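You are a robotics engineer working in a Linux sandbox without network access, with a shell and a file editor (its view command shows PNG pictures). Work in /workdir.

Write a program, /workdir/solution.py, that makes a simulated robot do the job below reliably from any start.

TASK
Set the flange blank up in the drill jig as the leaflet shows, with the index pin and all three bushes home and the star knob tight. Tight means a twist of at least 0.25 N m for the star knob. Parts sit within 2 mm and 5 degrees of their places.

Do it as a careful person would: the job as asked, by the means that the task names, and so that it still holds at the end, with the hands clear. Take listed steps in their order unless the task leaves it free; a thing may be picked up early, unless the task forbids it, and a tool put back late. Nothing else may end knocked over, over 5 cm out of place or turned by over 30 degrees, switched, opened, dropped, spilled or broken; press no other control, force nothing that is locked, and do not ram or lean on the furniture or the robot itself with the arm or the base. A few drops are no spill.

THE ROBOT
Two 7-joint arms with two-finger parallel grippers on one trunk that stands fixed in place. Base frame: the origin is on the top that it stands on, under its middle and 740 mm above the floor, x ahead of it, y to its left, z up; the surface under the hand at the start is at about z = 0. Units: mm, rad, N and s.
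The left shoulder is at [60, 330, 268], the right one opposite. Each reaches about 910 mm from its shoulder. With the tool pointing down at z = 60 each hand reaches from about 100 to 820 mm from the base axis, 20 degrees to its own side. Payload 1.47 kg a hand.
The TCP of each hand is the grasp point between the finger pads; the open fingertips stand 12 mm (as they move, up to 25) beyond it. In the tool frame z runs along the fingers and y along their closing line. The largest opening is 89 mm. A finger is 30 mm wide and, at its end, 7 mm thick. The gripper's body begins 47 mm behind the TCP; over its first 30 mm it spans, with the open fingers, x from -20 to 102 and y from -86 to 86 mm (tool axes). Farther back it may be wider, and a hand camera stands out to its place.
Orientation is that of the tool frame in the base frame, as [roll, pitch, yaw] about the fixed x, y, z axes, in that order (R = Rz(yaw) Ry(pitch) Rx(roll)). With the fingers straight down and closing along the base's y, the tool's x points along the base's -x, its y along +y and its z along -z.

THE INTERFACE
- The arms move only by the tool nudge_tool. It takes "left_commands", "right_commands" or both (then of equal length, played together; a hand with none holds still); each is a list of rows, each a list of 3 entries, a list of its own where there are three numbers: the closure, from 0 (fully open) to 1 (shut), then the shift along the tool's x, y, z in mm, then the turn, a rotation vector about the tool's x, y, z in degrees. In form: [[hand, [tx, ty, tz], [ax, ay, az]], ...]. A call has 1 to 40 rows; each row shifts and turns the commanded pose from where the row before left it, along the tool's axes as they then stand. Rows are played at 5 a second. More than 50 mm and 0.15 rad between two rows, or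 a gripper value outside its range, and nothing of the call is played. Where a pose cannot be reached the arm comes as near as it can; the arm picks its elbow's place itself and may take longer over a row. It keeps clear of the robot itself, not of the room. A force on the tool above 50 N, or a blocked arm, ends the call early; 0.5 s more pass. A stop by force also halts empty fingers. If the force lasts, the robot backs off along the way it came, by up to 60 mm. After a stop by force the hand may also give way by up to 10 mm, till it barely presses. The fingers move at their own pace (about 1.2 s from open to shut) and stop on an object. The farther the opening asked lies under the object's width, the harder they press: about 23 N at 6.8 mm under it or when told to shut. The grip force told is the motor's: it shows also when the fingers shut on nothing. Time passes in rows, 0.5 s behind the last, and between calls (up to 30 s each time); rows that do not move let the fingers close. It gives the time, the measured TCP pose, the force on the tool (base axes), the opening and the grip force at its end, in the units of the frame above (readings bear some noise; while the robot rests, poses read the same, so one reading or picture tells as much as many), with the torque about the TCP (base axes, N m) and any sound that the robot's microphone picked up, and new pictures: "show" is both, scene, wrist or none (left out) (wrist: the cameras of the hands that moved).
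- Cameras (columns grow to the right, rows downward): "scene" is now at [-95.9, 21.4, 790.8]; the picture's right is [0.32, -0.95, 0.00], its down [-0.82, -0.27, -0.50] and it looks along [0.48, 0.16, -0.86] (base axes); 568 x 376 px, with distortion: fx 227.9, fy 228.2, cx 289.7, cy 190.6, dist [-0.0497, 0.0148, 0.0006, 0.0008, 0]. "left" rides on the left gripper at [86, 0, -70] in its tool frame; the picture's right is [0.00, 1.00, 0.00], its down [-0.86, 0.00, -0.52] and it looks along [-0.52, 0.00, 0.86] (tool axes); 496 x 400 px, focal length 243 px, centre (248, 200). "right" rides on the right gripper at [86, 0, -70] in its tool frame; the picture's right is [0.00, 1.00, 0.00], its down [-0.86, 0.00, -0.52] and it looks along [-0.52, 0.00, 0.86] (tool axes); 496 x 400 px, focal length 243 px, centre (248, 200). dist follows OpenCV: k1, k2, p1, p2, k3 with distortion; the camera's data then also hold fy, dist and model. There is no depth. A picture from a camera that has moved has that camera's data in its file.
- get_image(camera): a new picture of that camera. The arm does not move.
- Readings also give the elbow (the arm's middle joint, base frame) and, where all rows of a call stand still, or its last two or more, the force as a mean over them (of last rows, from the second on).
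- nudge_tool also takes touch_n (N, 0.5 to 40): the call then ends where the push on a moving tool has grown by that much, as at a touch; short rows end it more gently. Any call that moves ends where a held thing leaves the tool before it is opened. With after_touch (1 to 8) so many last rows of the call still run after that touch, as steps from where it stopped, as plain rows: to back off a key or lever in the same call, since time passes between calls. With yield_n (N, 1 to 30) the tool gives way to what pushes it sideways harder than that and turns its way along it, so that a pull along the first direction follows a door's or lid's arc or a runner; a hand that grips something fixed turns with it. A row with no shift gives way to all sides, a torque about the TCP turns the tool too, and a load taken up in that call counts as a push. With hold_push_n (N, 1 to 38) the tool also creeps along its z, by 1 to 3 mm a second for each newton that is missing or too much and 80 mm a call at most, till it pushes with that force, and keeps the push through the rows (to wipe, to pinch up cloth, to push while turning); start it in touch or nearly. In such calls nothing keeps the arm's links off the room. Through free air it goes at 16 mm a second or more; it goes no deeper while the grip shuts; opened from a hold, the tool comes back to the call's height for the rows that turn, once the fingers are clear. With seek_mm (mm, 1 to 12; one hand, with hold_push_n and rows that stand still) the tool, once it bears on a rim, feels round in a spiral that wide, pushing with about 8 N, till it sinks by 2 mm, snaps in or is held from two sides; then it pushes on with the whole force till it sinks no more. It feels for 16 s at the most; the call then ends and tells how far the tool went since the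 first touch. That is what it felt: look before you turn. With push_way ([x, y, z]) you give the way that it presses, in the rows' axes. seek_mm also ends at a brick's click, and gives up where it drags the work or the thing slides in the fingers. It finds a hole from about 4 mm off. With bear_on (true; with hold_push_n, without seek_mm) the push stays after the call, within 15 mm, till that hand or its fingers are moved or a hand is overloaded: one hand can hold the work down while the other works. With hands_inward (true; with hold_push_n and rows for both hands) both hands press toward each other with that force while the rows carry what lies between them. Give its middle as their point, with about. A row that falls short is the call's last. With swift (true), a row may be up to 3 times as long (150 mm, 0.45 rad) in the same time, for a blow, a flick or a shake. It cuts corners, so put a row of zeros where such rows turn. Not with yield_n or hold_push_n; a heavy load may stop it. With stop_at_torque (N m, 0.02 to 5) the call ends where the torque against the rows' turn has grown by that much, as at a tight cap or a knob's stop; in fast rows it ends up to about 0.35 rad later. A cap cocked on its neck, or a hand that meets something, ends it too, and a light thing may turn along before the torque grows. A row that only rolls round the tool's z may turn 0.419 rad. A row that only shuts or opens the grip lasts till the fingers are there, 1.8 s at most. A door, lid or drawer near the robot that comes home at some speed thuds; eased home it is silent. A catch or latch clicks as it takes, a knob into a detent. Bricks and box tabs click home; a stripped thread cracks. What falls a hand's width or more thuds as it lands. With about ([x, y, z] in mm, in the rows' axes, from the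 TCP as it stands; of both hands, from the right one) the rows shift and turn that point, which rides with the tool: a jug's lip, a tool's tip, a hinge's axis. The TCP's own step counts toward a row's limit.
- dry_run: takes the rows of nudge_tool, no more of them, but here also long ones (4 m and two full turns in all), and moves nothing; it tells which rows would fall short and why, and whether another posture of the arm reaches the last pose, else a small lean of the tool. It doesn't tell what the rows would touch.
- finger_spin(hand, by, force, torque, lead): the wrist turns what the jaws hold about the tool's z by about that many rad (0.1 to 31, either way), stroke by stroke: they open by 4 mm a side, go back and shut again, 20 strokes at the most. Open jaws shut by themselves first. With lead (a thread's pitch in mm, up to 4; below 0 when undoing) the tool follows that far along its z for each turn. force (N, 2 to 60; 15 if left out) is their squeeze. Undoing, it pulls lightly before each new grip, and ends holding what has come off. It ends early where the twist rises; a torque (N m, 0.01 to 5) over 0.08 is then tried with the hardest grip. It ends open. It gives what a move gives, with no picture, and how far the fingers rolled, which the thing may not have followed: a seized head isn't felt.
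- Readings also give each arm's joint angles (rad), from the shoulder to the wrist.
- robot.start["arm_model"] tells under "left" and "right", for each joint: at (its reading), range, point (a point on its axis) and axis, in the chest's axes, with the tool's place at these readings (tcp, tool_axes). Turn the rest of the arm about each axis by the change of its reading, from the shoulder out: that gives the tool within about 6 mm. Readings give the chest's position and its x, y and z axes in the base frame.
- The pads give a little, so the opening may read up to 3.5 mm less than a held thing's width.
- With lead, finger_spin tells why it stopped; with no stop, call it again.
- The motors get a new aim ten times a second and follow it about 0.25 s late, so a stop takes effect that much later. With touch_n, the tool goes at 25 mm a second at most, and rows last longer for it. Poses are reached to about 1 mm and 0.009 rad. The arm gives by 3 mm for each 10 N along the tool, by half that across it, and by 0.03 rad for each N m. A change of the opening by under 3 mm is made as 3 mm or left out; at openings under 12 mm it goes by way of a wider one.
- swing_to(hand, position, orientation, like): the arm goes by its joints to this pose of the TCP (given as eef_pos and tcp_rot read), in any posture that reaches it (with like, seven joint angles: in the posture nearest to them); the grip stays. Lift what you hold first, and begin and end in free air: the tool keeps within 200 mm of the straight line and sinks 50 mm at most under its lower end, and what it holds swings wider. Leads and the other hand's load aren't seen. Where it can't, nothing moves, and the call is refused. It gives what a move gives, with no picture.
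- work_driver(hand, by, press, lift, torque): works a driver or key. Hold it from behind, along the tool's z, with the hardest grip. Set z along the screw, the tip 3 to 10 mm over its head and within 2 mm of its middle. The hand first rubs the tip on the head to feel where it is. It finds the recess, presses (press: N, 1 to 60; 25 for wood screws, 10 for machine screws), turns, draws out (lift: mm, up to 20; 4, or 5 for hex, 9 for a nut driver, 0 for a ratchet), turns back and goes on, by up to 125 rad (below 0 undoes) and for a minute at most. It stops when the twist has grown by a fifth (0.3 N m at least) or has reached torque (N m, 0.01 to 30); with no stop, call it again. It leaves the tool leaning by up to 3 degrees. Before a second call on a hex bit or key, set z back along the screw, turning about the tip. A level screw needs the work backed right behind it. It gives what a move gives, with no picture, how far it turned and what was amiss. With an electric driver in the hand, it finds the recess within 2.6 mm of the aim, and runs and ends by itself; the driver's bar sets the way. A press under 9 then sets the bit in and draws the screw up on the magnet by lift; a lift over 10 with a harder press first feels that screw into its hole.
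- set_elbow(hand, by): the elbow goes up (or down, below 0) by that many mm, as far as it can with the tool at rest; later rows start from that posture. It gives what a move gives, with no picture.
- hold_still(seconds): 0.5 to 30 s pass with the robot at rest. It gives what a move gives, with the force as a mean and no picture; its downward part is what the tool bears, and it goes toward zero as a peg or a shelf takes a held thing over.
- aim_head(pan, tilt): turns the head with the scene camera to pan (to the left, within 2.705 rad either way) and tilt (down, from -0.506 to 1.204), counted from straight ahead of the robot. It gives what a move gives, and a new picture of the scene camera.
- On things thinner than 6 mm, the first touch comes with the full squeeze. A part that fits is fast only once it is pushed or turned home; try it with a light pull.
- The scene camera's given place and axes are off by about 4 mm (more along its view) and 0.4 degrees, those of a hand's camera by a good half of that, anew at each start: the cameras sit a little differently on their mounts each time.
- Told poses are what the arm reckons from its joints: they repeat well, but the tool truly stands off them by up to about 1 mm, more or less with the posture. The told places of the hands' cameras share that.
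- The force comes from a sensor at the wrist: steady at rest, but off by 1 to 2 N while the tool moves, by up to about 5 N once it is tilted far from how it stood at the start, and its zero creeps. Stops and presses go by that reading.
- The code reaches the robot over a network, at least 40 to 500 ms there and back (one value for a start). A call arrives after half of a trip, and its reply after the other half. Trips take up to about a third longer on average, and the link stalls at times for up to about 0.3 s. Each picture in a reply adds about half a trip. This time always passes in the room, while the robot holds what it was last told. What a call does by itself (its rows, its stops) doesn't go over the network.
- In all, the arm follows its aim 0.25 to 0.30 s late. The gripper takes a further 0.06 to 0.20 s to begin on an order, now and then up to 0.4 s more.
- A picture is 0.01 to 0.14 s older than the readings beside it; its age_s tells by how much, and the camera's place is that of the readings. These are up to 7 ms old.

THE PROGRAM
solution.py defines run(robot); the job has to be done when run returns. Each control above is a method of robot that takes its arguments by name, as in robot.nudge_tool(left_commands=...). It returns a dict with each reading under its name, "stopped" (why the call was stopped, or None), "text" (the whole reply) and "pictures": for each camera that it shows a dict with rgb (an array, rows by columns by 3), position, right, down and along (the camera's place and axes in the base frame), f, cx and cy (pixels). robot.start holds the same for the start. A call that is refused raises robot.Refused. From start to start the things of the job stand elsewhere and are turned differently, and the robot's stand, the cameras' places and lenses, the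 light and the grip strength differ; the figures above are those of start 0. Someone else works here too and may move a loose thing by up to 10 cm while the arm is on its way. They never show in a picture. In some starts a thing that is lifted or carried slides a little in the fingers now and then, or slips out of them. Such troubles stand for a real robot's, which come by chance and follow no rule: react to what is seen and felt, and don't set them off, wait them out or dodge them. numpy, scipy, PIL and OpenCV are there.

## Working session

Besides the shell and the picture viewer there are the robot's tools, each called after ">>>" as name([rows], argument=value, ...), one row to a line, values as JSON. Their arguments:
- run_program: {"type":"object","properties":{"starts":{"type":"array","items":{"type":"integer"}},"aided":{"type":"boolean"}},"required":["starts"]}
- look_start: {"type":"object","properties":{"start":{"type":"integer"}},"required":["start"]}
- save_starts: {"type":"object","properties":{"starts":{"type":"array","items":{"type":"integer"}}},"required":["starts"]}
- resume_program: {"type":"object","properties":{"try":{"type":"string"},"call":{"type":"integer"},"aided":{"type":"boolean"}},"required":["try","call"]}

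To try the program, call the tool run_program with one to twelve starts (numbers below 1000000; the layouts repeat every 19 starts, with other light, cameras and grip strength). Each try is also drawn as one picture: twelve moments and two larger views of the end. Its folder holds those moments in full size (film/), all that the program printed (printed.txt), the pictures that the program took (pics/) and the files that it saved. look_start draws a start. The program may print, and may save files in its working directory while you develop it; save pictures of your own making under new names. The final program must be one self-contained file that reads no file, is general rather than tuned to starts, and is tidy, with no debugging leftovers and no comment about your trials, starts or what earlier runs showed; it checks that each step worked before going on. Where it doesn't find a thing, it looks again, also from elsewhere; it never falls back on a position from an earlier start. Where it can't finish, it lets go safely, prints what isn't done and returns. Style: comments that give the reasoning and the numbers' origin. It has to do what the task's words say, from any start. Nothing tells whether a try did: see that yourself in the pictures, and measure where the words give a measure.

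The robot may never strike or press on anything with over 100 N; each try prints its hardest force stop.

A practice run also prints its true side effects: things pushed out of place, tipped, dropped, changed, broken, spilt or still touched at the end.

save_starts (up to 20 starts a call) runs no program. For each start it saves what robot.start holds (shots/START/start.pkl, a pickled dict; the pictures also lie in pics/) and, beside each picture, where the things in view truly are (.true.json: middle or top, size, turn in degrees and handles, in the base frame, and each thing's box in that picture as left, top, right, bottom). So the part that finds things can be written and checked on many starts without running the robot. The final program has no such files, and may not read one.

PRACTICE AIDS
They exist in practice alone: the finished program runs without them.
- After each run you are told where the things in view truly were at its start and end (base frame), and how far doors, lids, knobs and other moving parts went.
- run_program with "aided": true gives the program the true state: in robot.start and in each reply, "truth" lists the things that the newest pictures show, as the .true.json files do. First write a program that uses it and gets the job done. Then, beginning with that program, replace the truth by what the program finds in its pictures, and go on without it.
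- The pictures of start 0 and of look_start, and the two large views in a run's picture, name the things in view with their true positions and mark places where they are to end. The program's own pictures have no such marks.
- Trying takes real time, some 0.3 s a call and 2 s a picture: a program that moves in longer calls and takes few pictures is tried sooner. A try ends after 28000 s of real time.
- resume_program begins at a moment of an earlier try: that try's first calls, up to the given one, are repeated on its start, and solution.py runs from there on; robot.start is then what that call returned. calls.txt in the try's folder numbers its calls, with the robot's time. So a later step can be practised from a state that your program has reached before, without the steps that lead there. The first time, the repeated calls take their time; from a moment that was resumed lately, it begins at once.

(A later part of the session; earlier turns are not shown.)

```bash
cd /workdir && cat src/1_head.py src/2_shapes.py
```

```text
"""Sets the flange blank up in the drill jig, in the leaflet's order: blank, jig plate, index pin, three bushes,
clamp washer, star knob.

Only the hand cameras are used. They survey the bench, calibrate themselves on the empty jig, and then follow each
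part: on the bench, in the fingers and in its seat. Lengths are in mm, angles in degrees, forces in N.
"""
import functools
import itertools
import math
from collections import namedtuple

import cv2
import numpy as np
from scipy.ndimage import map_coordinates
from scipy.optimize import least_squares
from scipy.spatial.transform import Rotation

UP = np.array([0.0, 0.0, 1.0])


class Setback(Exception):
    """A step did not work; it may be tried again."""


class Slipped(Setback):
    """The part has left the fingers."""


def turn(axis, angle):
    return Rotation.from_euler(axis, angle, degrees=True).as_matrix()


def wrap(angle, period=360.0):
    return (angle + period / 2) % period - period / 2


def heading(vector):
    return math.degrees(math.atan2(vector[1], vector[0]))


def apart(a, b):
    """Distance between two points as seen from above."""
    return math.hypot(a[0] - b[0], a[1] - b[1])


def at_height(point, z):
    return np.array([point[0], point[1], z], float)


# ---------------------------------------------------------------------------------------------------------------------
# The things. All sizes were measured on the parts. A part's frame has its origin in the middle of its foot and z along
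# its axis; x points to the plate's tail, to the jig's post and to a lobe of the knob.

# Colour classes: mean and spread of (log brightness, greenness, warmth), once a picture is scaled to the bench's green.
COLOURS = {'bench': ((-0.15, 0.165, -0.01), (0.35, 0.035, 0.05)), 'steel': ((0.30, 0.00, 0.00), (0.33, 0.045, 0.05)),
           'slate': ((-0.27, 0.02, -0.13), (0.20, 0.030, 0.04)), 'black': ((-1.10, 0.00, 0.00), (0.42, 0.070, 0.08)),
           'blue': ((-0.25, -0.08, -0.90), (0.50, 0.080, 0.20)), 'red': ((-0.35, -0.46, 1.05), (0.50, 0.130, 0.30)),
           'brass': ((0.00, 0.11, 0.90), (0.45, 0.060, 0.13)), 'wood': ((0.00, 0.05, 0.60), (0.35, 0.045, 0.12)),
           'lid': ((-0.30, 0.33, -0.05), (0.35, 0.050, 0.08))}
BENCH_RGB = np.array([0.83, 1.0, 0.84])     # the bench's colour under light that makes steel neutral

# Weights of red, green and blue whose sum is larger inside an edge than outside it.
BRIGHT, DARK = (0.33, 0.33, 0.33), (-0.33, -0.33, -0.33)
BLUISH, NOT_BLUE, DARK_BLUE = (-0.6, -0.3, 0.9), (0.6, 0.3, -0.9), (0.0, -0.4, -0.6)
REDDISH, BRASSY, NOT_GREEN = (0.9, -0.6, -0.3), (1.0, 0.0, -0.7), (0.6, -1.0, 0.4)
FAR, NEAR, ALL = -1, 1, 0       # the side of an outline, seen from the camera, on which it shows as a clean edge

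Solid = namedtuple('Solid', 'discs foot top colour')    # the convex hull of discs (x, y, radius) between two heights
Edge = namedtuple('Edge', 'points outward weights side')


class Shape(namedtuple('Shape', 'solids holes edges')):
    """Holes are (radius, height of the mouth, +1 if it faces up or -1, 'hole' if it looks dark or 'mirror')."""

    @property
    def body(self):
        return max(self.solids, key=lambda solid: max(math.hypot(x, y) + radius for x, y, radius in solid.discs))

    @property
    def height(self):
        return max(solid.top for solid in self.solids)


POST = 74.0                                             # from the stud to the index pin
BUSH_HOLES = [turn('z', angle) @ [39.0, 0, 0] for angle in (180, 60, -60)]


def rod(radius, foot, top, colour, x=0.0, y=0.0):
    return Solid([(x, y, radius)], foot, top, colour)


def ring(radius, z, weights, side=ALL, x=0.0, y=0.0, arc=(0, 360), lobes=0.0):
    """A round edge, with a point about every 2 mm; with lobes, the six-lobed outline of the knob."""
    count = int(np.clip(radius * math.radians(arc[1] - arc[0]) / 2, 24, 72))
    angle = np.radians(np.linspace(*arc, count, endpoint=False))
    reach = radius + lobes * np.cos(6 * angle)
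    facing = angle + np.arctan(6 * lobes * np.sin(6 * angle) / reach)
    return Edge(np.c_[x + reach * np.cos(angle), y + reach * np.sin(angle), np.full(count, z)],
                np.c_[np.cos(facing), np.sin(facing), np.zeros(count)], weights, side)


def straight(start, end, z, weights, side):
    """A straight edge with the outside on its right."""
    points = np.linspace([*start, z], [*end, z], 20)
    outward = np.cross(points[-1] - points[0], UP)
    return Edge(points, np.tile(outward / np.linalg.norm(outward), (20, 1)), weights, side)


def plate_edges():
    flank = math.degrees(math.acos((54 - 13) / POST))   # where the straight flanks leave the disc and the tail
    cos, sin = math.cos(math.radians(flank)), math.sin(math.radians(flank))
    outline = []
    for z, side in ((11.6, FAR), (1.2, NEAR)):
        outline += [ring(53.8, z, BLUISH, side, arc=(flank, 360 - flank)),
                    ring(12.8, z, BLUISH, side, x=POST, arc=(-flank, flank)),
                    straight((POST + 12.8 * cos, 12.8 * sin), (53.8 * cos, 53.8 * sin), z, BLUISH, side),
                    straight((53.8 * cos, -53.8 * sin), (POST + 12.8 * cos, -12.8 * sin), z, BLUISH, side)]
    # A hole shows its dark wall on the far side, and what lies under the plate on the near side.
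    holes = [(7.2, 11.8, x, y) for x, y, _ in BUSH_HOLES] + [(5.2, 11.8, POST, 0), (18.1, 25.8, 0, 0)]
    return outline + [ring(radius, z, weights, side, x, y) for radius, z, x, y in holes
                      for weights, side in ((DARK_BLUE, FAR), (NOT_BLUE, NEAR))]


BASE_CORNERS = [(-80, -68), (108.5, -68), (108.5, 68), (-80, 68)]
SHAPES = {
    'jig': Shape([Solid([(x - math.copysign(8, x), y - math.copysign(8, y), 8) for x, y in BASE_CORNERS], 0, 16, 'slate'),
                  rod(32, 16, 26, 'steel'), rod(12, 16, 35.5, 'steel', x=POST), rod(12, 26, 46, 'steel'),
                  rod(5, 46, 82, 'steel')], [],
                 [ring(31.8, 25.5, BRIGHT), ring(11.8, 35.2, BRIGHT, x=POST), ring(5.3, 35.2, DARK, x=POST)]
                 + [straight(np.average([a, b], 0, [9, 1]), np.average([a, b], 0, [1, 9]), 15, NOT_GREEN, FAR)
                    for a, b in zip(BASE_CORNERS, BASE_CORNERS[1:] + BASE_CORNERS[:1])]),
    'flange blank': Shape([rod(50, 0, 10, 'steel'), rod(18, 10, 30, 'steel')], [(12, 30, 1, 'mirror')],
                          [ring(49.6, 10, BRIGHT), ring(12.0, 29.7, DARK)]),
    'jig plate': Shape([Solid([(0, 0, 54), (40, 0, 31.5), (POST, 0, 13)], 0, 12, 'blue'), rod(24, 12, 26, 'blue')],
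                       [(18, 26, 1, 'mirror')], plate_edges()),
    'index pin': Shape([rod(5, 0, 26, 'steel'), rod(9, 26, 44, 'red')], [],
                       [ring(8.4, 43.7, REDDISH, FAR), ring(8.4, 26.3, REDDISH, NEAR)]),
    'drill bush': Shape([rod(7, 0, 11, 'steel'), rod(10, 11, 23, 'steel')], [(3.5, 23, 1, 'hole'), (3.2, 0, -1, 'hole')],
                        [ring(9.7, 22.8, BRIGHT)]),
    'clamp washer': Shape([rod(23, 0, 9, 'brass')], [(5.5, 9, 1, 'mirror')],
                          [ring(22.7, 8.7, BRASSY), ring(5.4, 8.7, DARK)]),
    'star knob': Shape([rod(11, 0, 14, 'black'), Solid([(*turn('z', 60 * i)[:2, 0] * 14.5, 6) for i in range(6)],
                                                       14, 28, 'black')], [],
                       [ring(19.2, 27.6, DARK, FAR, lobes=1.9), ring(20.1, 14.4, DARK, NEAR, lobes=1.7)]),
}
# The yaws to be told apart in the things that are not round.
YAWS = {'jig': range(0, 360, 6), 'jig plate': range(0, 360, 10), 'star knob': range(0, 60, 10)}


class Thing:
    """A shape at a place: `at` is its origin and `axes` its frame, both in the base frame."""

    def __init__(self, name, at, axes=None):
        self.name, self.shape = name, SHAPES[name]
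        self.at = np.array(at, float)
        self.axes = np.eye(3) if axes is None else axes
        self.match = 0.0        # how well the pictures agreed with it, 1 at best

    @property
    def yaw(self):
        return heading(self.axes[:, 0])

    @property
    def tilt(self):
        return math.degrees(math.acos(np.clip(self.axes[2, 2], -1, 1)))

    @property
    def middle(self):
        return self.place([0, 0, self.shape.height / 2])

    @property
    def floor(self):
        return self.outline()[:, 2].min()

    @property
    def spins(self):
        """The axes about which a turn would show."""
        return [self.axes[:, 2]] if self.name in YAWS else []

    def place(self, points):
        return np.asarray(points, float) @ self.axes.T + self.at

    def moved(self, shift, spin=(0, 0, 0)):
        """A copy, shifted and turned about its origin by a rotation vector."""
        return Thing(self.name, self.at + shift, Rotation.from_rotvec(spin, degrees=True).as_matrix() @ self.axes)

    def carried(self, at, axes):
        """From the frame of a tool to the base frame."""
        return Thing(self.name, at + axes @ self.at, axes @ self.axes)

    def relative(self, at, axes):
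        """From the base frame to the frame of a tool."""
        return Thing(self.name, (self.at - at) @ axes, axes.T @ self.axes)

    def rims(self, solid):
        """Points round a solid's foot and round its top."""
        flat = np.concatenate([CIRCLE * radius + [x, y, 0] for x, y, radius in solid.discs])
        return self.place(flat + solid.foot * UP), self.place(flat + solid.top * UP)

    def outline(self):
        return np.concatenate([rim for solid in self.shape.solids for rim in self.rims(solid)])

    def hides(self, points, eye, own):
        """Which points does this upright thing hide from the eye? They may be its `own`, which lie on its walls."""
        start = (points - self.at) @ self.axes
        ray = (eye - self.at) @ self.axes - start
        hidden = np.zeros(len(points), bool)
        for solid in self.shape.solids:
            enter = np.maximum(solid.foot - start[:, 2], 1.0) / ray[:, 2]
            leave = (solid.top - start[:, 2]) / ray[:, 2]
            for x, y, radius in solid.discs:
                offset = start[:, :2] - [x, y]
                nearest = np.clip(-(offset * ray[:, :2]).sum(1) / ((ray[:, :2] ** 2).sum(1) + 1e-9), enter, leave)
                gap = np.linalg.norm(offset + nearest[:, None] * ray[:, :2], axis=1)
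                on_wall = (start[:, 2] > solid.foot - 0.5) & (np.linalg.norm(offset, axis=1) < radius + 2)
                hidden |= (solid.top > start[:, 2] + 1.5) & (gap < radius + 1.5) & ~(on_wall & own)
        return hidden


CIRCLE = np.array([turn('z', angle)[:, 0] for angle in range(0, 360, 15)])


def fingertip(opening):
    """How far the fingertips stand beyond the TCP: they swing on 55 mm links, from 12 mm when open to 25 mm."""
    return math.sqrt(55 ** 2 - (opening / 2 - 9) ** 2) - 30.04


def finger_boxes(opening):
    """Tip, pad and linkage of both fingers, each as two opposite corners in the tool frame."""
    y, z = opening / 2, fingertip(opening)
    boxes = np.array([[[-15, y, z - 20], [15, y + 7, z]], [[-15, y, z - 45], [15, y + 13, z - 20]],
                      [[-20, y, -50], [20, y + 42, z - 40]]])
    return np.concatenate([boxes, boxes * [1, -1, 1]])


def box_points(box, spacing):
    """A lattice of points that fills a box."""
    ranges = [np.linspace(low, high, math.ceil(abs(high - low) / spacing) + 1) for low, high in zip(*box)]
    return np.stack(np.meshgrid(*ranges), -1).reshape(-1, 3)
```

```bash
cd /workdir && cat src/6_job.py | head -420
```

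```text
# ---------------------------------------------------------------------------------------------------------------------
# The job

# The leaflet's steps: the part, where its foot ends in the jig's frame, and the height at which the foot meets what
# guides it (spigot, hub, plate or stud). The knob's place is where it starts on the thread.
Step = namedtuple('Step', 'name place entry')
STEPS = [Step('flange blank', [0, 0, 26], 46), Step('jig plate', [0, 0, 36], 56), Step('index pin', [POST, 0, 22], 48),
         *[Step('drill bush', hole + 37 * UP, 48) for hole in BUSH_HOLES],
         Step('clamp washer', [0, 0, 62], 82), Step('star knob', [0, 0, 80], 82)]
KNOB_HOME = Step('star knob', [0, 0, 71], 82)       # screwed down on the washer

# A grip takes the point at height `along` on the part's axis, `aside` along the tool's x and `depth` within the
# fingertips. The depths keep the fingers about 2 mm off the bench and off the part's shoulder.
Grip = namedtuple('Grip', 'width along aside depth pitch', defaults=[0, 0, 0])
UPRIGHT = {'flange blank': Grip(36, 13), 'jig plate': Grip(48, 14.5), 'index pin': Grip(17.5, 28.5),
           'drill bush': Grip(20, 13, -2), 'clamp washer': Grip(46, 1.8), 'star knob': Grip(39.5, 13)}
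LYING = {'index pin': Grip(17.5, 35, 0, 7), 'drill bush': Grip(20, 17, 0, 8), 'star knob': Grip(43, 21, 0, 12)}
# The hand clears the bench from a pitch of -60 to one of +30, which is just enough to stand a lying part up.
TO_STAND = {'index pin': Grip(17.5, 35, -10, 6), 'drill bush': Grip(20, 17, -9, 6.5), 'star knob': Grip(43, 21, -1, 11)}
# For a part that is upside down: a grip, and the pitch at which it is laid on its side.
TO_LAY = {'index pin': (Grip(17.5, 35, -8, 7), -60), 'drill bush': (Grip(14, 5, -8, 3.5), -60),
          'star knob': (Grip(22, 6, -11, 6, -60), 30)}
# A way to take a part: the grip, the yaws to choose from, the pitch at which the part is then put down again (None if
# it can go straight to the jig), and the room that the hand needs.
Way = namedtuple('Way', 'grip yaws release room', defaults=[None, 3])

CARRY = 150.0           # TCP height at which every held part clears the stud (82) and the tin (70)
CAMERA = np.array([86.0, 0.0, -70.0])       # in the tool frame
ATTEMPTS = 10           # for each step


def grip_pose(part, grip, yaw):
    return pose_with(part.place(grip.along * UP), [grip.aside, 0, fingertip(grip.width) - grip.depth], yaw, grip.pitch)


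def ways_to_take(part):
    """The ways to take a part as it rests, the best first."""
    name, yaws = part.name, range(0, 360, 15)
    if name == 'star knob':     # across its flats
        yaws = [part.yaw + angle for angle in range(0, 360, 60)]
    if part.tilt < 45:
        ways, grips = [Way(UPRIGHT[name], yaws)], [(UPRIGHT[name], yaws)]
    elif part.tilt > 135:
        grip, release = TO_LAY[name]
        ways, grips = [Way(grip, yaws, release)], [(grip, yaws)]
    else:
        way, length = heading(part.axes[:, 2]), part.shape.height
        by_its_ends = LYING[name]._replace(width=length, along=length / 2)
        ways = [Way(TO_STAND[name]._replace(pitch=-15 - part.tilt / 2), [way], -15 + part.tilt / 2, room=5)]
        grips = [(LYING[name], [way, way + 180]), (by_its_ends, [way + 90, way - 90])]
    # The other ways only move it to where there is more room. Close to an arm's foot, the hand has to lean for that.
    for pitch in (0, 20, -20, 30, -35):
        for grip, yaws in grips:
            if pitch and (name not in LYING or part.tilt > 45):     # low grips are made 6 mm from the lower corner
                depth = grip.depth - 6 * math.tan(math.radians(abs(pitch)))
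                grip = grip._replace(aside=math.copysign(9, pitch), depth=depth)
            ways.append(Way(grip._replace(pitch=pitch), yaws, pitch))
    return ways


class Job:
    def __init__(self, robot):
        self.robot = robot
        self.arms = [Arm(robot, 'left'), Arm(robot, 'right')]
        self.bench = self.walls = self.jig = None
        self.done = 0           # steps
        self.tight = False
        self.loose = []         # the parts that are not in their seats, where they were last seen
        self.missed = []        # the places where a part was expected, but could not be seen or reached
        self.failed = []        # the grips that did not work since the last survey
        self.surveys = 0

    # ----- what stands where

    def seat(self, step):
        return Thing(step.name, self.jig.place(step.place), self.jig.axes)

    def assembly(self):
        return [self.jig] + [self.seat(step) for step in STEPS[:self.done]]

    def locate_jig(self, arm, views, held=(), **options):
        """Takes the jig's place from the widest thing in it that lies open to view. Returns that thing, if it shows."""
        others = self.assembly()
        landmark = others.pop(min(self.done, 2))
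        spins = landmark.spins if self.done < 3 else ()     # the pin holds the plate to the jig's yaw
        seen = fit_edges(landmark, views, np.eye(3)[:2], spins, [*others, *held], **options)
        if seen.match < 0.4:
            return None
        self.jig = Thing('jig', at_height(seen.at, 0), self.jig.axes if self.done else seen.axes)
        arm.jig_at = self.jig.at
        return seen

    def obstacles(self, but=None):
        things = [thing for thing in self.assembly() + self.loose if thing is not but]
        return Obstacles(np.max([self.bench.clutter, self.bench.walls, *map(footprint, things)], axis=0))

    def survey(self):
        """Photographs the whole bench from 400 mm up and finds the jig and all loose parts."""
        views = []
        shift = [(0, 0), (-40, 70), (15, -70)][self.surveys % 3]       # each time from other places
        self.surveys += 1
        for arm, outer, inner in zip(self.arms, (480, -330), (200, -60)):
            self.make_room(arm)
            for x, y, pitch in ((270, outer, -25), (445, outer, -10), (445, inner, -10), (270, inner, -25)):
                spot = np.array([x + shift[0], y + shift[1], 400])
                try:
                    arm.go(pose_with(spot, CAMERA, arm.facing(spot + [70, 0, 0], 25).yaw, pitch))
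                except Setback:
                    pass        # a picture from where the hand got to serves as well
                views.append(arm.look())
        self.bench = Bench(views, [arm.foot for arm in self.arms])
        self.walls = Obstacles(self.bench.walls)
        if not self.jig:
            self.jig = next((jig for jig in self.bench.search('jig') if jig.match > 0.3), None)
            if not self.jig:
                raise Setback('the jig was not found')
        self.loose, self.failed = [], []
        wanted = [step.name for step in STEPS[self.done:]]
        for name in dict.fromkeys(wanted):
            found = [part for part in self.bench.search(name, self.assembly() + self.loose) if part.match > 0.15]
            found.sort(key=lambda part: any(apart(part.middle, place) < 15 for place in self.missed))
            self.loose += found[:wanted.count(name)]
        self.bench.forget(self.assembly() + self.loose)

    def calibrate(self, arm):
        """Finds how the camera really sits on the hand, from views of the jig at three yaws and two heights."""
        views = []
        for twist, z in ((40, 230), (40, 140), (130, 140), (220, 140)):
            pose = arm.facing(at_height(self.jig.at, z), twist)
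            self.travel(arm, pose)
            views.append(arm.look())
        if not self.locate_jig(arm, views, reaches=(8, 5, 3, 2, 1.5), calibrate=True):
            arm.mount[:] = 0
            raise Setback(f'the {arm.side} camera could not be calibrated')

    # ----- getting about

    def parking(self, arm):
        return arm.facing([280, 620 * arm.sense, 320], 30)

    def parked(self, arm):
        return apart(arm.aim.at, self.parking(arm).at) < 30

    def make_room(self, arm):
        for other in self.arms:
            if other is not arm and not self.parked(other):
                self.travel(other, self.parking(other))

    def route(self, arm, goal):
        """Up to carrying height, across, and down; round the leaflet, the mast and the arm's foot if need be."""
        start, end = arm.aim.raised(CARRY), goal.raised(CARRY)
        if apart(start.at, end.at) < 10 and abs(arm.twist(start) - arm.twist(end)) < 10:
            return [goal]
        if not self.walls:
            return [start, end, goal]
        points = np.concatenate([hand_points(89), *([arm.held.outline()] if arm.held else [])])
        needed = min(20, *[self.walls.clearance(pose, points) - 3 for pose in (start, end)])
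        reach = min(200, *[apart(pose.at, arm.foot) - 5 for pose in (start, end)])
        middle = arm.between(start, end, 0.5)
        spots = sorted(box_points([[200, -500, middle.at[2]], [500, 600, middle.at[2]]], 100),
                       key=lambda spot: apart(start.at, spot) + apart(spot, end.at))
        detours = [[arm.facing(spot, arm.twist(middle), middle.pitch)] for spot in spots[:16]]
        # The last resort turns the hand only at the point between.
        detours += [[arm.facing(spot, arm.twist(pose), pose.pitch) for pose in (start, end)] for spot in spots[:16]]
        # A hand that leans far over sweeps wide as it turns, so it stands up for the way.
        level = [[pose._replace(pitch=0) for pose in (start, end)]] if min(start.pitch, end.pitch) < -40 else []
        for detour in [*level, [], *detours]:
            path = [start, *detour, end]
            if all(apart(pose.at, arm.foot) > reach and self.walls.clearance(pose, points) > needed
                   for pose in arm.steps(path, 48)[len(arm.steps([start], 48)):]):
                return path + [goal]
        raise Setback('there is no clear way')

    def travel(self, arm, goal):
        arm.go(*self.route(arm, goal))

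    def can_reach(self, arm, pose):
        try:
            return arm.reaches(self.route(arm, pose))
        except Setback:
            return False

    # ----- taking a part

    def grips(self, arm, part, way, obstacles, slack):
        """The poses and openings for a way to take a part: first those with room round the hand, then the nearest."""
        options = []
        for pose in [grip_pose(part, way.grip, yaw) for yaw in way.yaws]:
            poses = [pose]
            if part.name == 'jig plate' and way.release is None:    # the grip also settles the hand's yaw in the jig
                poses.append(Pose(self.jig.at, pose.yaw + self.jig.yaw - part.yaw))
            if not all(map(arm.may_reach, poses)) or any(pose.is_near(other) for other in self.failed):
                continue
            turning = np.abs(np.diff([arm.twist(each) for each in [arm.aim, *poses]])).sum()
            for spare in (22, 12):
                points = hand_points(way.grip.width + spare)
                room = obstacles.clearance(pose, points)
                # Only the last 25 mm are gone by feel, so the hand must be clear above them.
                if room >= way.room - slack and obstacles.clearance(pose.shifted(25 * UP), points) > 0:
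                    options.append((min(room, 12) + spare / 4 - turning / 100, pose, way.grip.width + spare))
        return [option[1:] for option in sorted(options, key=lambda option: -option[0])]

    def plan(self, part):
        """Chooses the arm, the way, the pose and the opening with which to take a part."""
        def effort(arm):        # within 450 mm of both, the arm that is out already does it
            return max(apart(part.at, arm.foot), 450) + 60 * self.parked(arm)

        obstacles = self.obstacles(but=part)
        # The map errs on the safe side by up to three cells, so where it shows no room the fingers may still find some.
        for slack, arm, way in itertools.product((0, 9), sorted(self.arms, key=effort), ways_to_take(part)):
            refused = set()
            for pose, opening in self.grips(arm, part, way, obstacles, slack):
                self.make_room(arm)
                sector = arm.twist(pose) // 30      # a dry run takes time, and its neighbours would fare alike
                if sector not in refused and self.can_reach(arm, pose):
                    return arm, way, pose, opening
                refused.add(sector)
        self.loose.remove(part)
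        self.missed.append(part.middle)
        raise Setback(f'no hand can get at the {part.name}')

    def sight(self, part, views, reach):
        """Finds the part anew in close views, and notes where it is, or that it is gone."""
        self.loose.remove(part)
        seen = triangulate(part, views) if len(views) > 1 else None
        if not seen:
            seen = recognise(part.name, part.middle, views, reach, part.floor)
            if seen.match < 0.2:
                self.missed.append(part.middle)
                raise Setback(f'the {part.name} is not where it was')
        self.loose.append(seen)
        return seen

    def approach(self, arm, part, pose, opening):
        """Goes to just above the part, looking at it twice on the way. Returns it as now seen."""
        arm.closure = 1 - opening / 89
        self.travel(arm, pose.raised(CARRY))
        views = [arm.look()]
        seen = self.sight(part, views, 40)
        if apart(seen.middle, part.middle) > 12:
            return seen
        above = max(part.outline()[:, 2].max(), seen.outline()[:, 2].max()) + 42    # the fingertips stay 17 mm off
        arm.go(pose.shifted(at_height(seen.middle - part.middle, above - pose.at[2])), step=30)
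        return self.sight(seen, [*views, arm.look()], 8)

    def pick(self, arm, part, way):
        """Grips the part with the hand that is just above it."""
        yaw, grip = arm.aim.yaw, way.grip
        if 45 < part.tilt < 135:
            yaw += wrap(heading(part.axes[:, 2]) - yaw, 90)
        elif part.name == 'star knob':
            yaw += wrap(part.yaw - yaw, 60)
        pose = grip_pose(part, grip, yaw)
        self.failed.append(pose)        # until it has worked
        arm.go(pose._replace(at=at_height(pose.at, arm.aim.at[2] - 10)))
        if arm.feel(pose, 6) and arm.at[2] > pose.at[2] + 3:
            raise Setback(f'something is in the way of the fingers at the {part.name}')
        arm.grip(0)
        arm.take_stock()
        if not -5 < arm.opening - grip.width < 4.5:
            raise Setback(f'the fingers did not get the {part.name}')
        arm.held, arm.release = part.relative(arm.at, arm.axes), way.release or 0
        arm.held.at[1] -= arm.held.place(grip.along * UP)[1]        # the jaws centre it
        self.loose.remove(part)
        self.failed.pop()

    def fetch(self, name):
        """Gets a part upright into a hand that points down, if need be by way of the bench. Returns that arm."""
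        for _ in range(8):
            if name not in [part.name for part in self.loose]:
                self.survey()
            parts = [part for part in self.loose if part.name == name]
            if not parts:
                raise Setback(f'the {name} was not found')
            part = max(parts, key=lambda part: (part.tilt < 45, part.match))
            arm, way, pose, opening = self.plan(part)
            if not arm.mount.any():
                self.calibrate(arm)
                continue
            seen = self.approach(arm, part, pose, opening)
            if np.linalg.norm(seen.middle - part.middle) < 12 and seen.axes[:, 2] @ part.axes[:, 2] > 0.9:
                self.pick(arm, seen, way)
                if way.release is None:
                    return arm
                self.set_down(arm)
        raise Setback(f'the {name} could not be taken')

    def set_down(self, arm):
        """Puts the held part on a free patch of the bench, from where it can be taken as it then lies."""
        held, obstacles = arm.held, self.obstacles()
        points = np.concatenate([hand_points(round(arm.opening) + 22), held.outline()])
        size = np.linalg.norm(held.outline() - held.middle, axis=1).max()
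        spots = [spot for spot in box_points([[160, -480, 0], [600, 560, 0]], 40)
                 if AREA.read(obstacles.gaps, spot)[0] > size + 30 and 260 < apart(spot, arm.foot) < 600]
        for spot in sorted(spots, key=lambda spot: apart(spot, arm.at)):
            for twist in sorted(range(45, 316, 45), key=lambda twist: abs(twist - arm.twist(arm.aim))):
                pose = pose_with(spot, held.middle, arm.facing(spot, twist).yaw, arm.release)
                pose = pose.shifted(-(points @ pose.axes[2] + pose.at[2]).min() * UP)
                axes = pose.axes @ held.axes
                if abs(axes[2, 2]) > 0.7:
                    part, poses = rest(held.name, spot, 0, heading(axes[:, 1]) - 90, 180 * (axes[2, 2] < 0)), [pose]
                else:
                    part = rest(held.name, spot, 0, heading(axes[:, 2]), LYING_TILTS[held.name][0])
                    poses = [pose, grip_pose(part, ways_to_take(part)[0].grip, heading(axes[:, 2]))]
                if (all(arm.may_reach(each) and obstacles.clearance(each, points) > 12 for each in poses)
                        and all(self.can_reach(arm, each) for each in poses)):
                    self.travel(arm, pose.shifted(12 * UP))
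                    arm.feel(pose.shifted(-4 * UP), 3)
                    arm.let_go()
                    self.loose.append(part)
                    return
        raise Setback(f'there is no room to put the {held.name} down')

    # ----- fitting a part

    def fitting(self, arm, seat, yaw):
        """The pose in which the held part is in its seat."""
        if seat.name == 'jig plate':
            yaw = seat.yaw - heading(Pose(UP, 0).axes @ arm.held.axes[:, 0])
        return pose_with(seat.at, arm.held.at, yaw)

    def fitting_yaw(self, arm, seat):
        yaws = range(0, 360, 15)
        if seat.name == 'drill bush':       # the fingers go either side of the hole, clear of the collar
            yaws = [heading(seat.at - self.jig.at) + angle for angle in (180, 0)]
        elif seat.name == 'star knob':      # with room for the first half turn
            return arm.facing(seat.at, 180).yaw + 100
        obstacles, points = self.obstacles(), hand_points(UPRIGHT[seat.name].width + 16)

        def merit(yaw):
            pose = self.fitting(arm, seat, yaw)
            turning = abs(arm.twist(pose) - arm.twist(arm.aim))
            return arm.may_reach(pose), min(obstacles.clearance(pose.shifted(8 * UP), points), 9) - turning / 100

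        return max(yaws, key=merit)

    def check_grip(self, arm, view):
        """Measures where the part now sits in the fingers. Only a wide part's size tells how far away it is."""
        part = arm.held.carried(view.tool_at, view.tool_axes)
        ray = part.place(part.shape.body.top * UP) - view.camera()[0]
        ray, across = ray / np.linalg.norm(ray), view.tool_axes[:, 1]
        shifts = [np.cross(ray, across), across] + [ray] * (part.name not in LYING)
        fits = [fit_edges(part.moved(slide * shifts[0]), [view], shifts, part.spins) for slide in (0, -3, 3, -6, 6)]
        best = max(fits, key=lambda fit: fit.match - 0.03 * np.linalg.norm(fit.at - part.at))
        if best.match > 0.4:
            arm.held = best.relative(view.tool_at, view.tool_axes)
        return round(best.match, 2)

    def insert(self, arm, step):
        """Lowers the held part into its seat."""
        self.jig.at = arm.jig_at
        yaw = self.fitting_yaw(arm, self.seat(step))
        self.travel(arm, self.fitting(arm, self.seat(step), yaw).raised(CARRY))
        view = arm.look()
        self.check_grip(arm, view)
        # A held blank or plate hides the jig.
        plate = self.done > 1 and self.locate_jig(arm, [view], [arm.held.carried(view.tool_at, view.tool_axes)])
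        seat = self.seat(step)
        if plate:       # it may lie turned a little, till the pin draws it round
            seat.at = self.jig.at + plate.axes @ step.place
        pose, depth = self.fitting(arm, seat, yaw), step.entry - step.place[2]
        arm.go(pose.raised(CARRY), pose.shifted((depth + 5) * UP), step=25)
        # The mouths are chamfered, and draw the part in if the hand gives way to them.
        seconds = 1.2 + depth / 14
        arm.push(8, seconds, yield_n=2)
        if arm.at[2] > pose.at[2] + max(depth - 2.5, 2):
            arm.push(8, 0.6, seek_mm=4)
        if arm.at[2] > pose.at[2] + 2:
            arm.push(14, seconds, yield_n=2)
        # More than half way in, a part binds only because the fingers hold it askew, and drops home as they open.
        if arm.at[2] > pose.at[2] + max(depth / 2, 3.5):
            raise Setback(f'the {step.name} does not go in')

    def start_thread(self, arm):
        """Gives the knob its first half turn under a light push, and tries with a light pull whether it has caught."""
        foot = arm.held.carried(arm.at, arm.axes).at
        arm.push(4, 0.4, [pose_with(foot, arm.held.at, arm.aim.yaw - angle) for angle in range(21, 211, 21)])
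        height = arm.at[2]
        arm.feel(arm.aim.shifted(12 * UP), 10, step=1)      # from a push of 4 N to a pull of 6 N
        if arm.at[2] > height + 4:
            raise Setback('the star knob has not caught the thread')

    def check_seat(self, arm, step):
        """Looks whether the part, now let go, is in its seat; if it does not seem so, from two more sides."""
        seen = None
        for side in range(3):
            if side:
                twist = 40 + (arm.twist(arm.aim) + 30) % 280        # 70 degrees on, within the wrist's range
                self.travel(arm, arm.facing(arm.aim.raised(CARRY).at, twist))
            view = arm.look()
            if self.done > 1:
                self.locate_jig(arm, [view], [self.seat(step)])
            seat = self.seat(step)
            others = [thing for thing in self.assembly() if thing.name != 'star knob']
            guesses = [seat.moved(z * UP, yaw * UP) for z in np.arange(0, step.entry - step.place[2], 4)
                       for yaw in (YAWS[step.name] if step.name == 'star knob' else [0])]
            best = max((fit_edges(guess, [view], [UP, view.tool_axes[:, 1]], seat.spins, others) for guess in guesses),
                       key=lambda fit: fit.match)
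            if best.match > 0.4:
                seen = best
                askew = abs(wrap(seen.yaw - seat.yaw)) if step.name == 'jig plate' else 0
                if np.linalg.norm(seen.at - seat.at) < 2 and askew < 2.5:
                    return
        if step is not KNOB_HOME:
            self.loose.append(seen or seat)
        raise Setback(f'the {step.name} is not home')

    def fit(self, step):
        """Does one of the leaflet's steps."""
        arm = self.fetch(step.name)
        try:
            self.insert(arm, step)
        except Slipped:
            if apart(arm.at, self.seat(step).at) > 20 or step.name == 'star knob':
                raise       # right above its seat, though, a part may well have dropped into it
        if step.name == 'star knob':
            self.start_thread(arm)
            arm.let_go()
            return
        arm.let_go()
```

```bash
cd /workdir && sed -n 420,500p src/6_job.py; cat src/5_arm.py
```

```text
        arm.let_go()
        self.check_seat(arm, step)

    def tighten(self):
        """Runs the knob down its 9 mm of thread, six turns of 1.5 mm, and tightens it with twice the twist asked for."""
        arm = min(self.arms, key=lambda arm: apart(arm.at, self.jig.at))
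        arm.closure = 1 - 60 / 89
        # With the fingertips at this height the pads are on the lobes, wherever on the thread the knob is.
        pose = grip_pose(self.seat(KNOB_HOME), Grip(40, 17), arm.facing(self.jig.at, 180).yaw)
        self.travel(arm, pose.shifted(30 * UP))
        if arm.feel(pose, 6):
            raise Setback('something is in the way of the fingers at the star knob')
        for _ in range(3):      # a call's 20 strokes make two and a half turns
            stopped = arm.do('finger_spin', hand=arm.side, by=20, force=20, torque=0.5, lead=1.5)
            if stopped:
                break
        arm.let_go()
        self.check_seat(arm, KNOB_HOME)
        if 'rose to the torque' not in stopped:
            raise Setback(f'the star knob is not tight: {stopped or "it still turns"}')
        self.tight = True

    # ----- the whole job

    def recover(self):
        """Leaves both hands empty and off the bench."""
        for arm in self.arms:
            arm.take_stock()
            if arm.held:
                self.set_down(arm)
            elif arm.closure == 1:
                arm.let_go()
            if arm.aim.at[2] < CARRY - 5:
                arm.go(arm.aim.raised(CARRY))

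    def attempt(self, action, *arguments):
        """Tells whether an action worked; if not, prints why."""
        try:
            action(*arguments)
        except (Setback, self.robot.Refused) as setback:
            print(f'Setback: {setback}.')
            if isinstance(setback, Slipped):
                self.loose = []     # a falling part bounces, and may knock others about: all is surveyed anew
            return False
        return True

    def advance(self):
        self.recover()
        if self.done < len(STEPS):
            self.fit(STEPS[self.done])
            self.done += 1
        else:
            self.tighten()

    def withdraw(self, arm):
        arm.take_stock()
        if arm.held:        # no free patch was found for it, so it is lowered on to what is below
            arm.feel(Pose(at_height(arm.at, 20), arm.aim.yaw, arm.aim.pitch), 3)
            arm.let_go()
        self.travel(arm, self.parking(arm))

    def work(self):
        for arm in self.arms:
            self.attempt(arm.unfold, self.parking(arm))
        while not self.tight and any(self.attempt(self.advance) for _ in range(ATTEMPTS)):
            pass
        self.attempt(self.recover)
        for arm in self.arms:
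            self.attempt(self.withdraw, arm)


def run(robot):
    job = Job(robot)
    job.work()
    for step in STEPS[job.done:]:
        print(f'Not done: the {step.name} is not fitted.')
    print('The jig is set up and the star knob is tight.' if job.tight else 'Not done: the star knob is not tight.')
# ---------------------------------------------------------------------------------------------------------------------
# Moving

class Pose(namedtuple('Pose', 'at yaw pitch', defaults=[0.0])):
    """A pose of the TCP. At yaw 0 and pitch 0 the fingers point down and the hand's camera is on the robot's side.

    A negative pitch leans the hand over towards yaw, so that the camera comes on top.
    """

    @property
    def axes(self):
        return Rotation.from_euler('yz', [180 - self.pitch, self.yaw], degrees=True).as_matrix()

    def shifted(self, shift):
        return self._replace(at=self.at + shift)

    def raised(self, z):
        return self._replace(at=at_height(self.at, max(z, self.at[2])))

    def is_near(self, other):
        return apart(self.at, other.at) < 8 and math.hypot(wrap(self.yaw - other.yaw), self.pitch - other.pitch) < 10


def pose_with(point, in_tool, yaw, pitch=0.0):
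    """The pose that brings a point of the tool's frame to a point of the base frame."""
    pose = Pose(np.array(point, float), yaw, pitch)
    return pose.shifted(-pose.axes @ in_tool)


@functools.cache
def hand_points(opening):
    """Points that fill the fingers, the gripper's body, the camera and the wrist, in the tool frame."""
    body = [[[-20, -60, -77], [20, 60, -47]], [[20, -45, -110], [104, 45, -47]], [[-50, -55, -260], [55, 55, -77]]]
    return np.concatenate([box_points(box, 8) for box in finger_boxes(opening)] + [box_points(box, 22) for box in body])


class Obstacles:
    """Distances to all that a map of heights holds, the bench itself excepted; they are negative inside a thing."""
    # The heights that are told apart: just over the tops of the parts, of the jig's layers and of the tin.
    TOPS = np.array([10, 17, 24, 31, 37, 48, 62, 76, 110, 145, 180, 215, 250, 280], np.float32)

    def __init__(self, heights):
        def depth(mask):
            return AREA.cell * cv2.distanceTransform(mask.astype(np.uint8), cv2.DIST_L2, 3).clip(0, 999)

        self.gaps = np.stack([depth(heights <= z) - depth(heights > z) for z in (0, *self.TOPS[:-1])], -1)

    def clearance(self, pose, points):
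        points = (points @ pose.axes.T + pose.at).astype(np.float32)
        beside, above = AREA.read(self.gaps, points), points[:, 2:] - self.TOPS
        return float(np.where(above > 0, np.hypot(np.maximum(beside, 0), above), beside).min())


class Arm:
    """One arm with its gripper and camera."""

    def __init__(self, robot, side):
        self.robot, self.side, self.reply = robot, side, robot.start
        self.sense = 1 if side == 'left' else -1
        self.foot = np.array(robot.start['arm_model'][side]['point'][0], float)
        self.mount = np.zeros(6)
        self.jig_at = None      # the two arms' told poses differ by up to 2 mm, so each has its own place for the jig
        self.closure = 0.0
        self.held = None        # the part in the fingers, in the tool frame
        self.release = 0        # the pitch at which it can be put down
        self.take_stock()

    def do(self, control, **options):
        """Calls a control. Returns why it stopped early, or an empty string."""
        self.reply = getattr(self.robot, control)(**options)
        stopped = self.reply['stopped'] or ''
        if self.held and ('left the tool' in stopped or self.opening < 8):     # no grip is narrower than 14 mm
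            lost, self.held = self.held, None
            self.take_stock()
            raise Slipped(f'the {lost.name} slipped out of the fingers')
        return stopped

    @property
    def at(self):
        return np.array(self.reply[self.side + '_eef_pos'], float)

    @property
    def axes(self):
        return Rotation.from_euler('xyz', self.reply[self.side + '_tcp_rot']).as_matrix()

    @property
    def opening(self):
        return self.reply[self.side + '_grip_width']

    def take_stock(self):
        """Rows are relative, so counting on from the measured pose makes up for the error that is left."""
        self.aim_axes = self.axes
        self.aim = Pose(self.at, heading(self.axes[:, 1]) - 90, math.degrees(math.atan2(*-self.axes[2, [0, 2]])))

    def twist(self, pose):
        """The yaw as the last joint feels it: it can turn from 0 to 360, counted from straight out of the arm's foot."""
        return self.sense * (pose.yaw - heading(pose.at - self.foot)) % 360

    def may_reach(self, pose):
        """A quick test: the wrist, 247 mm behind the TCP, cannot come nearer than 190 mm to the first joint's axis."""
        return 190 < apart(pose.at - 247 * pose.axes[:, 2], self.foot) < 830 and 25 < self.twist(pose) < 335

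    def facing(self, point, twist, pitch=0.0):
        return Pose(np.array(point, float), heading(np.subtract(point, self.foot)) + self.sense * twist, pitch)

    def between(self, start, end, share):
        return self.facing(start.at + share * (end.at - start.at),
                           self.twist(start) + share * (self.twist(end) - self.twist(start)),
                           start.pitch + share * (end.pitch - start.pitch))

    def steps(self, path, step):
        """The poses along a path, each within a row's limits of the last: 50 mm and 8.6 degrees, or 24 of pure roll."""
        poses = []
        for start, end in zip([self.aim, *path], path):
            length = np.linalg.norm(end.at - start.at)
            probes = [self.between(start, end, share) for share in np.linspace(0, 1, 11)]
            angle = 10 * max(math.hypot(wrap(b.yaw - a.yaw), b.pitch - a.pitch) for a, b in zip(probes, probes[1:]))
            rolls = length == 0 and start.pitch == end.pitch == 0 and bool(poses)
            count = math.ceil(max(length / step, angle / (22.5 if rolls else 7.5)))
            poses += [self.between(start, end, (i + 1) / count) for i in range(count)]
        return poses

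    def rows(self, poses):
        frames = [(self.aim.at, self.aim_axes)] + [(pose.at, pose.axes) for pose in poses]
        return [[self.closure, ((next_at - at) @ axes).tolist(),
                 Rotation.from_matrix(axes.T @ next_axes).as_rotvec(degrees=True).tolist()]
                for (at, axes), (next_at, next_axes) in zip(frames, frames[1:])]

    def reaches(self, path):
        poses = self.steps(path, 48)
        thinned = poses[::-math.ceil(len(poses) / 30)][::-1]        # a dry run takes 40 rows, which may be long
        return 'would fall short' not in self.robot.dry_run(**{self.side + '_commands': self.rows(thinned)})['text']

    def play(self, rows, **options):
        for first in range(0, len(rows), 40):
            stopped = self.do('nudge_tool', **{self.side + '_commands': rows[first:first + 40]}, **options)
            if stopped:
                return stopped
        return ''

    def still(self, count):
        return [[self.closure, [0, 0, 0], [0, 0, 0]]] * count

    def go(self, *path, step=48.0, settle=False):
        """Follows a path through free air."""
        stopped = self.play(self.rows(self.steps(path, step)) + self.still(2 * settle))
        self.aim, self.aim_axes = path[-1], path[-1].axes
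        astray = np.linalg.norm(self.at - self.aim.at) > 12 or np.abs(self.axes - self.aim_axes).max() > 0.08
        if stopped or astray or settle:
            self.take_stock()
        if stopped or astray:
            raise Setback(f'the {self.side} hand did not arrive: {stopped or "out of reach"}')

    def unfold(self, pose):
        """Goes to a pose with the elbow straight above the arm's line, which leaves all joints the most play."""
        like = [-self.sense * math.radians(heading(pose.at - self.foot)), -0.3, 0, 2.05, 0, 1.3,
                math.radians(self.twist(pose) - 180)]
        self.do('swing_to', hand=self.side, position=pose.at.tolist(), like=like,
                orientation=Rotation.from_matrix(pose.axes).as_euler('xyz').tolist())
        self.take_stock()

    def feel(self, pose, force, step=4.0):
        """Goes slowly to a pose. Tells whether it touched something on the way."""
        stopped = self.play(self.rows(self.steps([pose], step)), touch_n=force)
        self.take_stock()
        return bool(stopped)

    def push(self, force, seconds, path=(), **options):
        """Pushes straight down with a steady force, along a path if one is given."""
        self.play(self.rows(self.steps(path, 48)) + self.still(round(5 * seconds)),
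                  hold_push_n=force, push_way=(-UP @ self.aim_axes).tolist(), **options)
        self.take_stock()

    def grip(self, opening):
        self.closure = max(1 - opening / 89, 0.0)
        self.play(self.still(1))

    def let_go(self):
        """Opens the fingers, by 8 mm a side if they are shut, and lifts them clear."""
        self.held = None
        self.grip(self.opening + 16 * (self.closure == 1))
        self.take_stock()
        self.go(self.aim.shifted(45 * UP), step=23)

    def look(self):
        self.play(self.still(1), show='wrist')
        self.take_stock()
        return View(self.reply['pictures'][self.side], self.mount, self.at, self.axes, self.opening)
```

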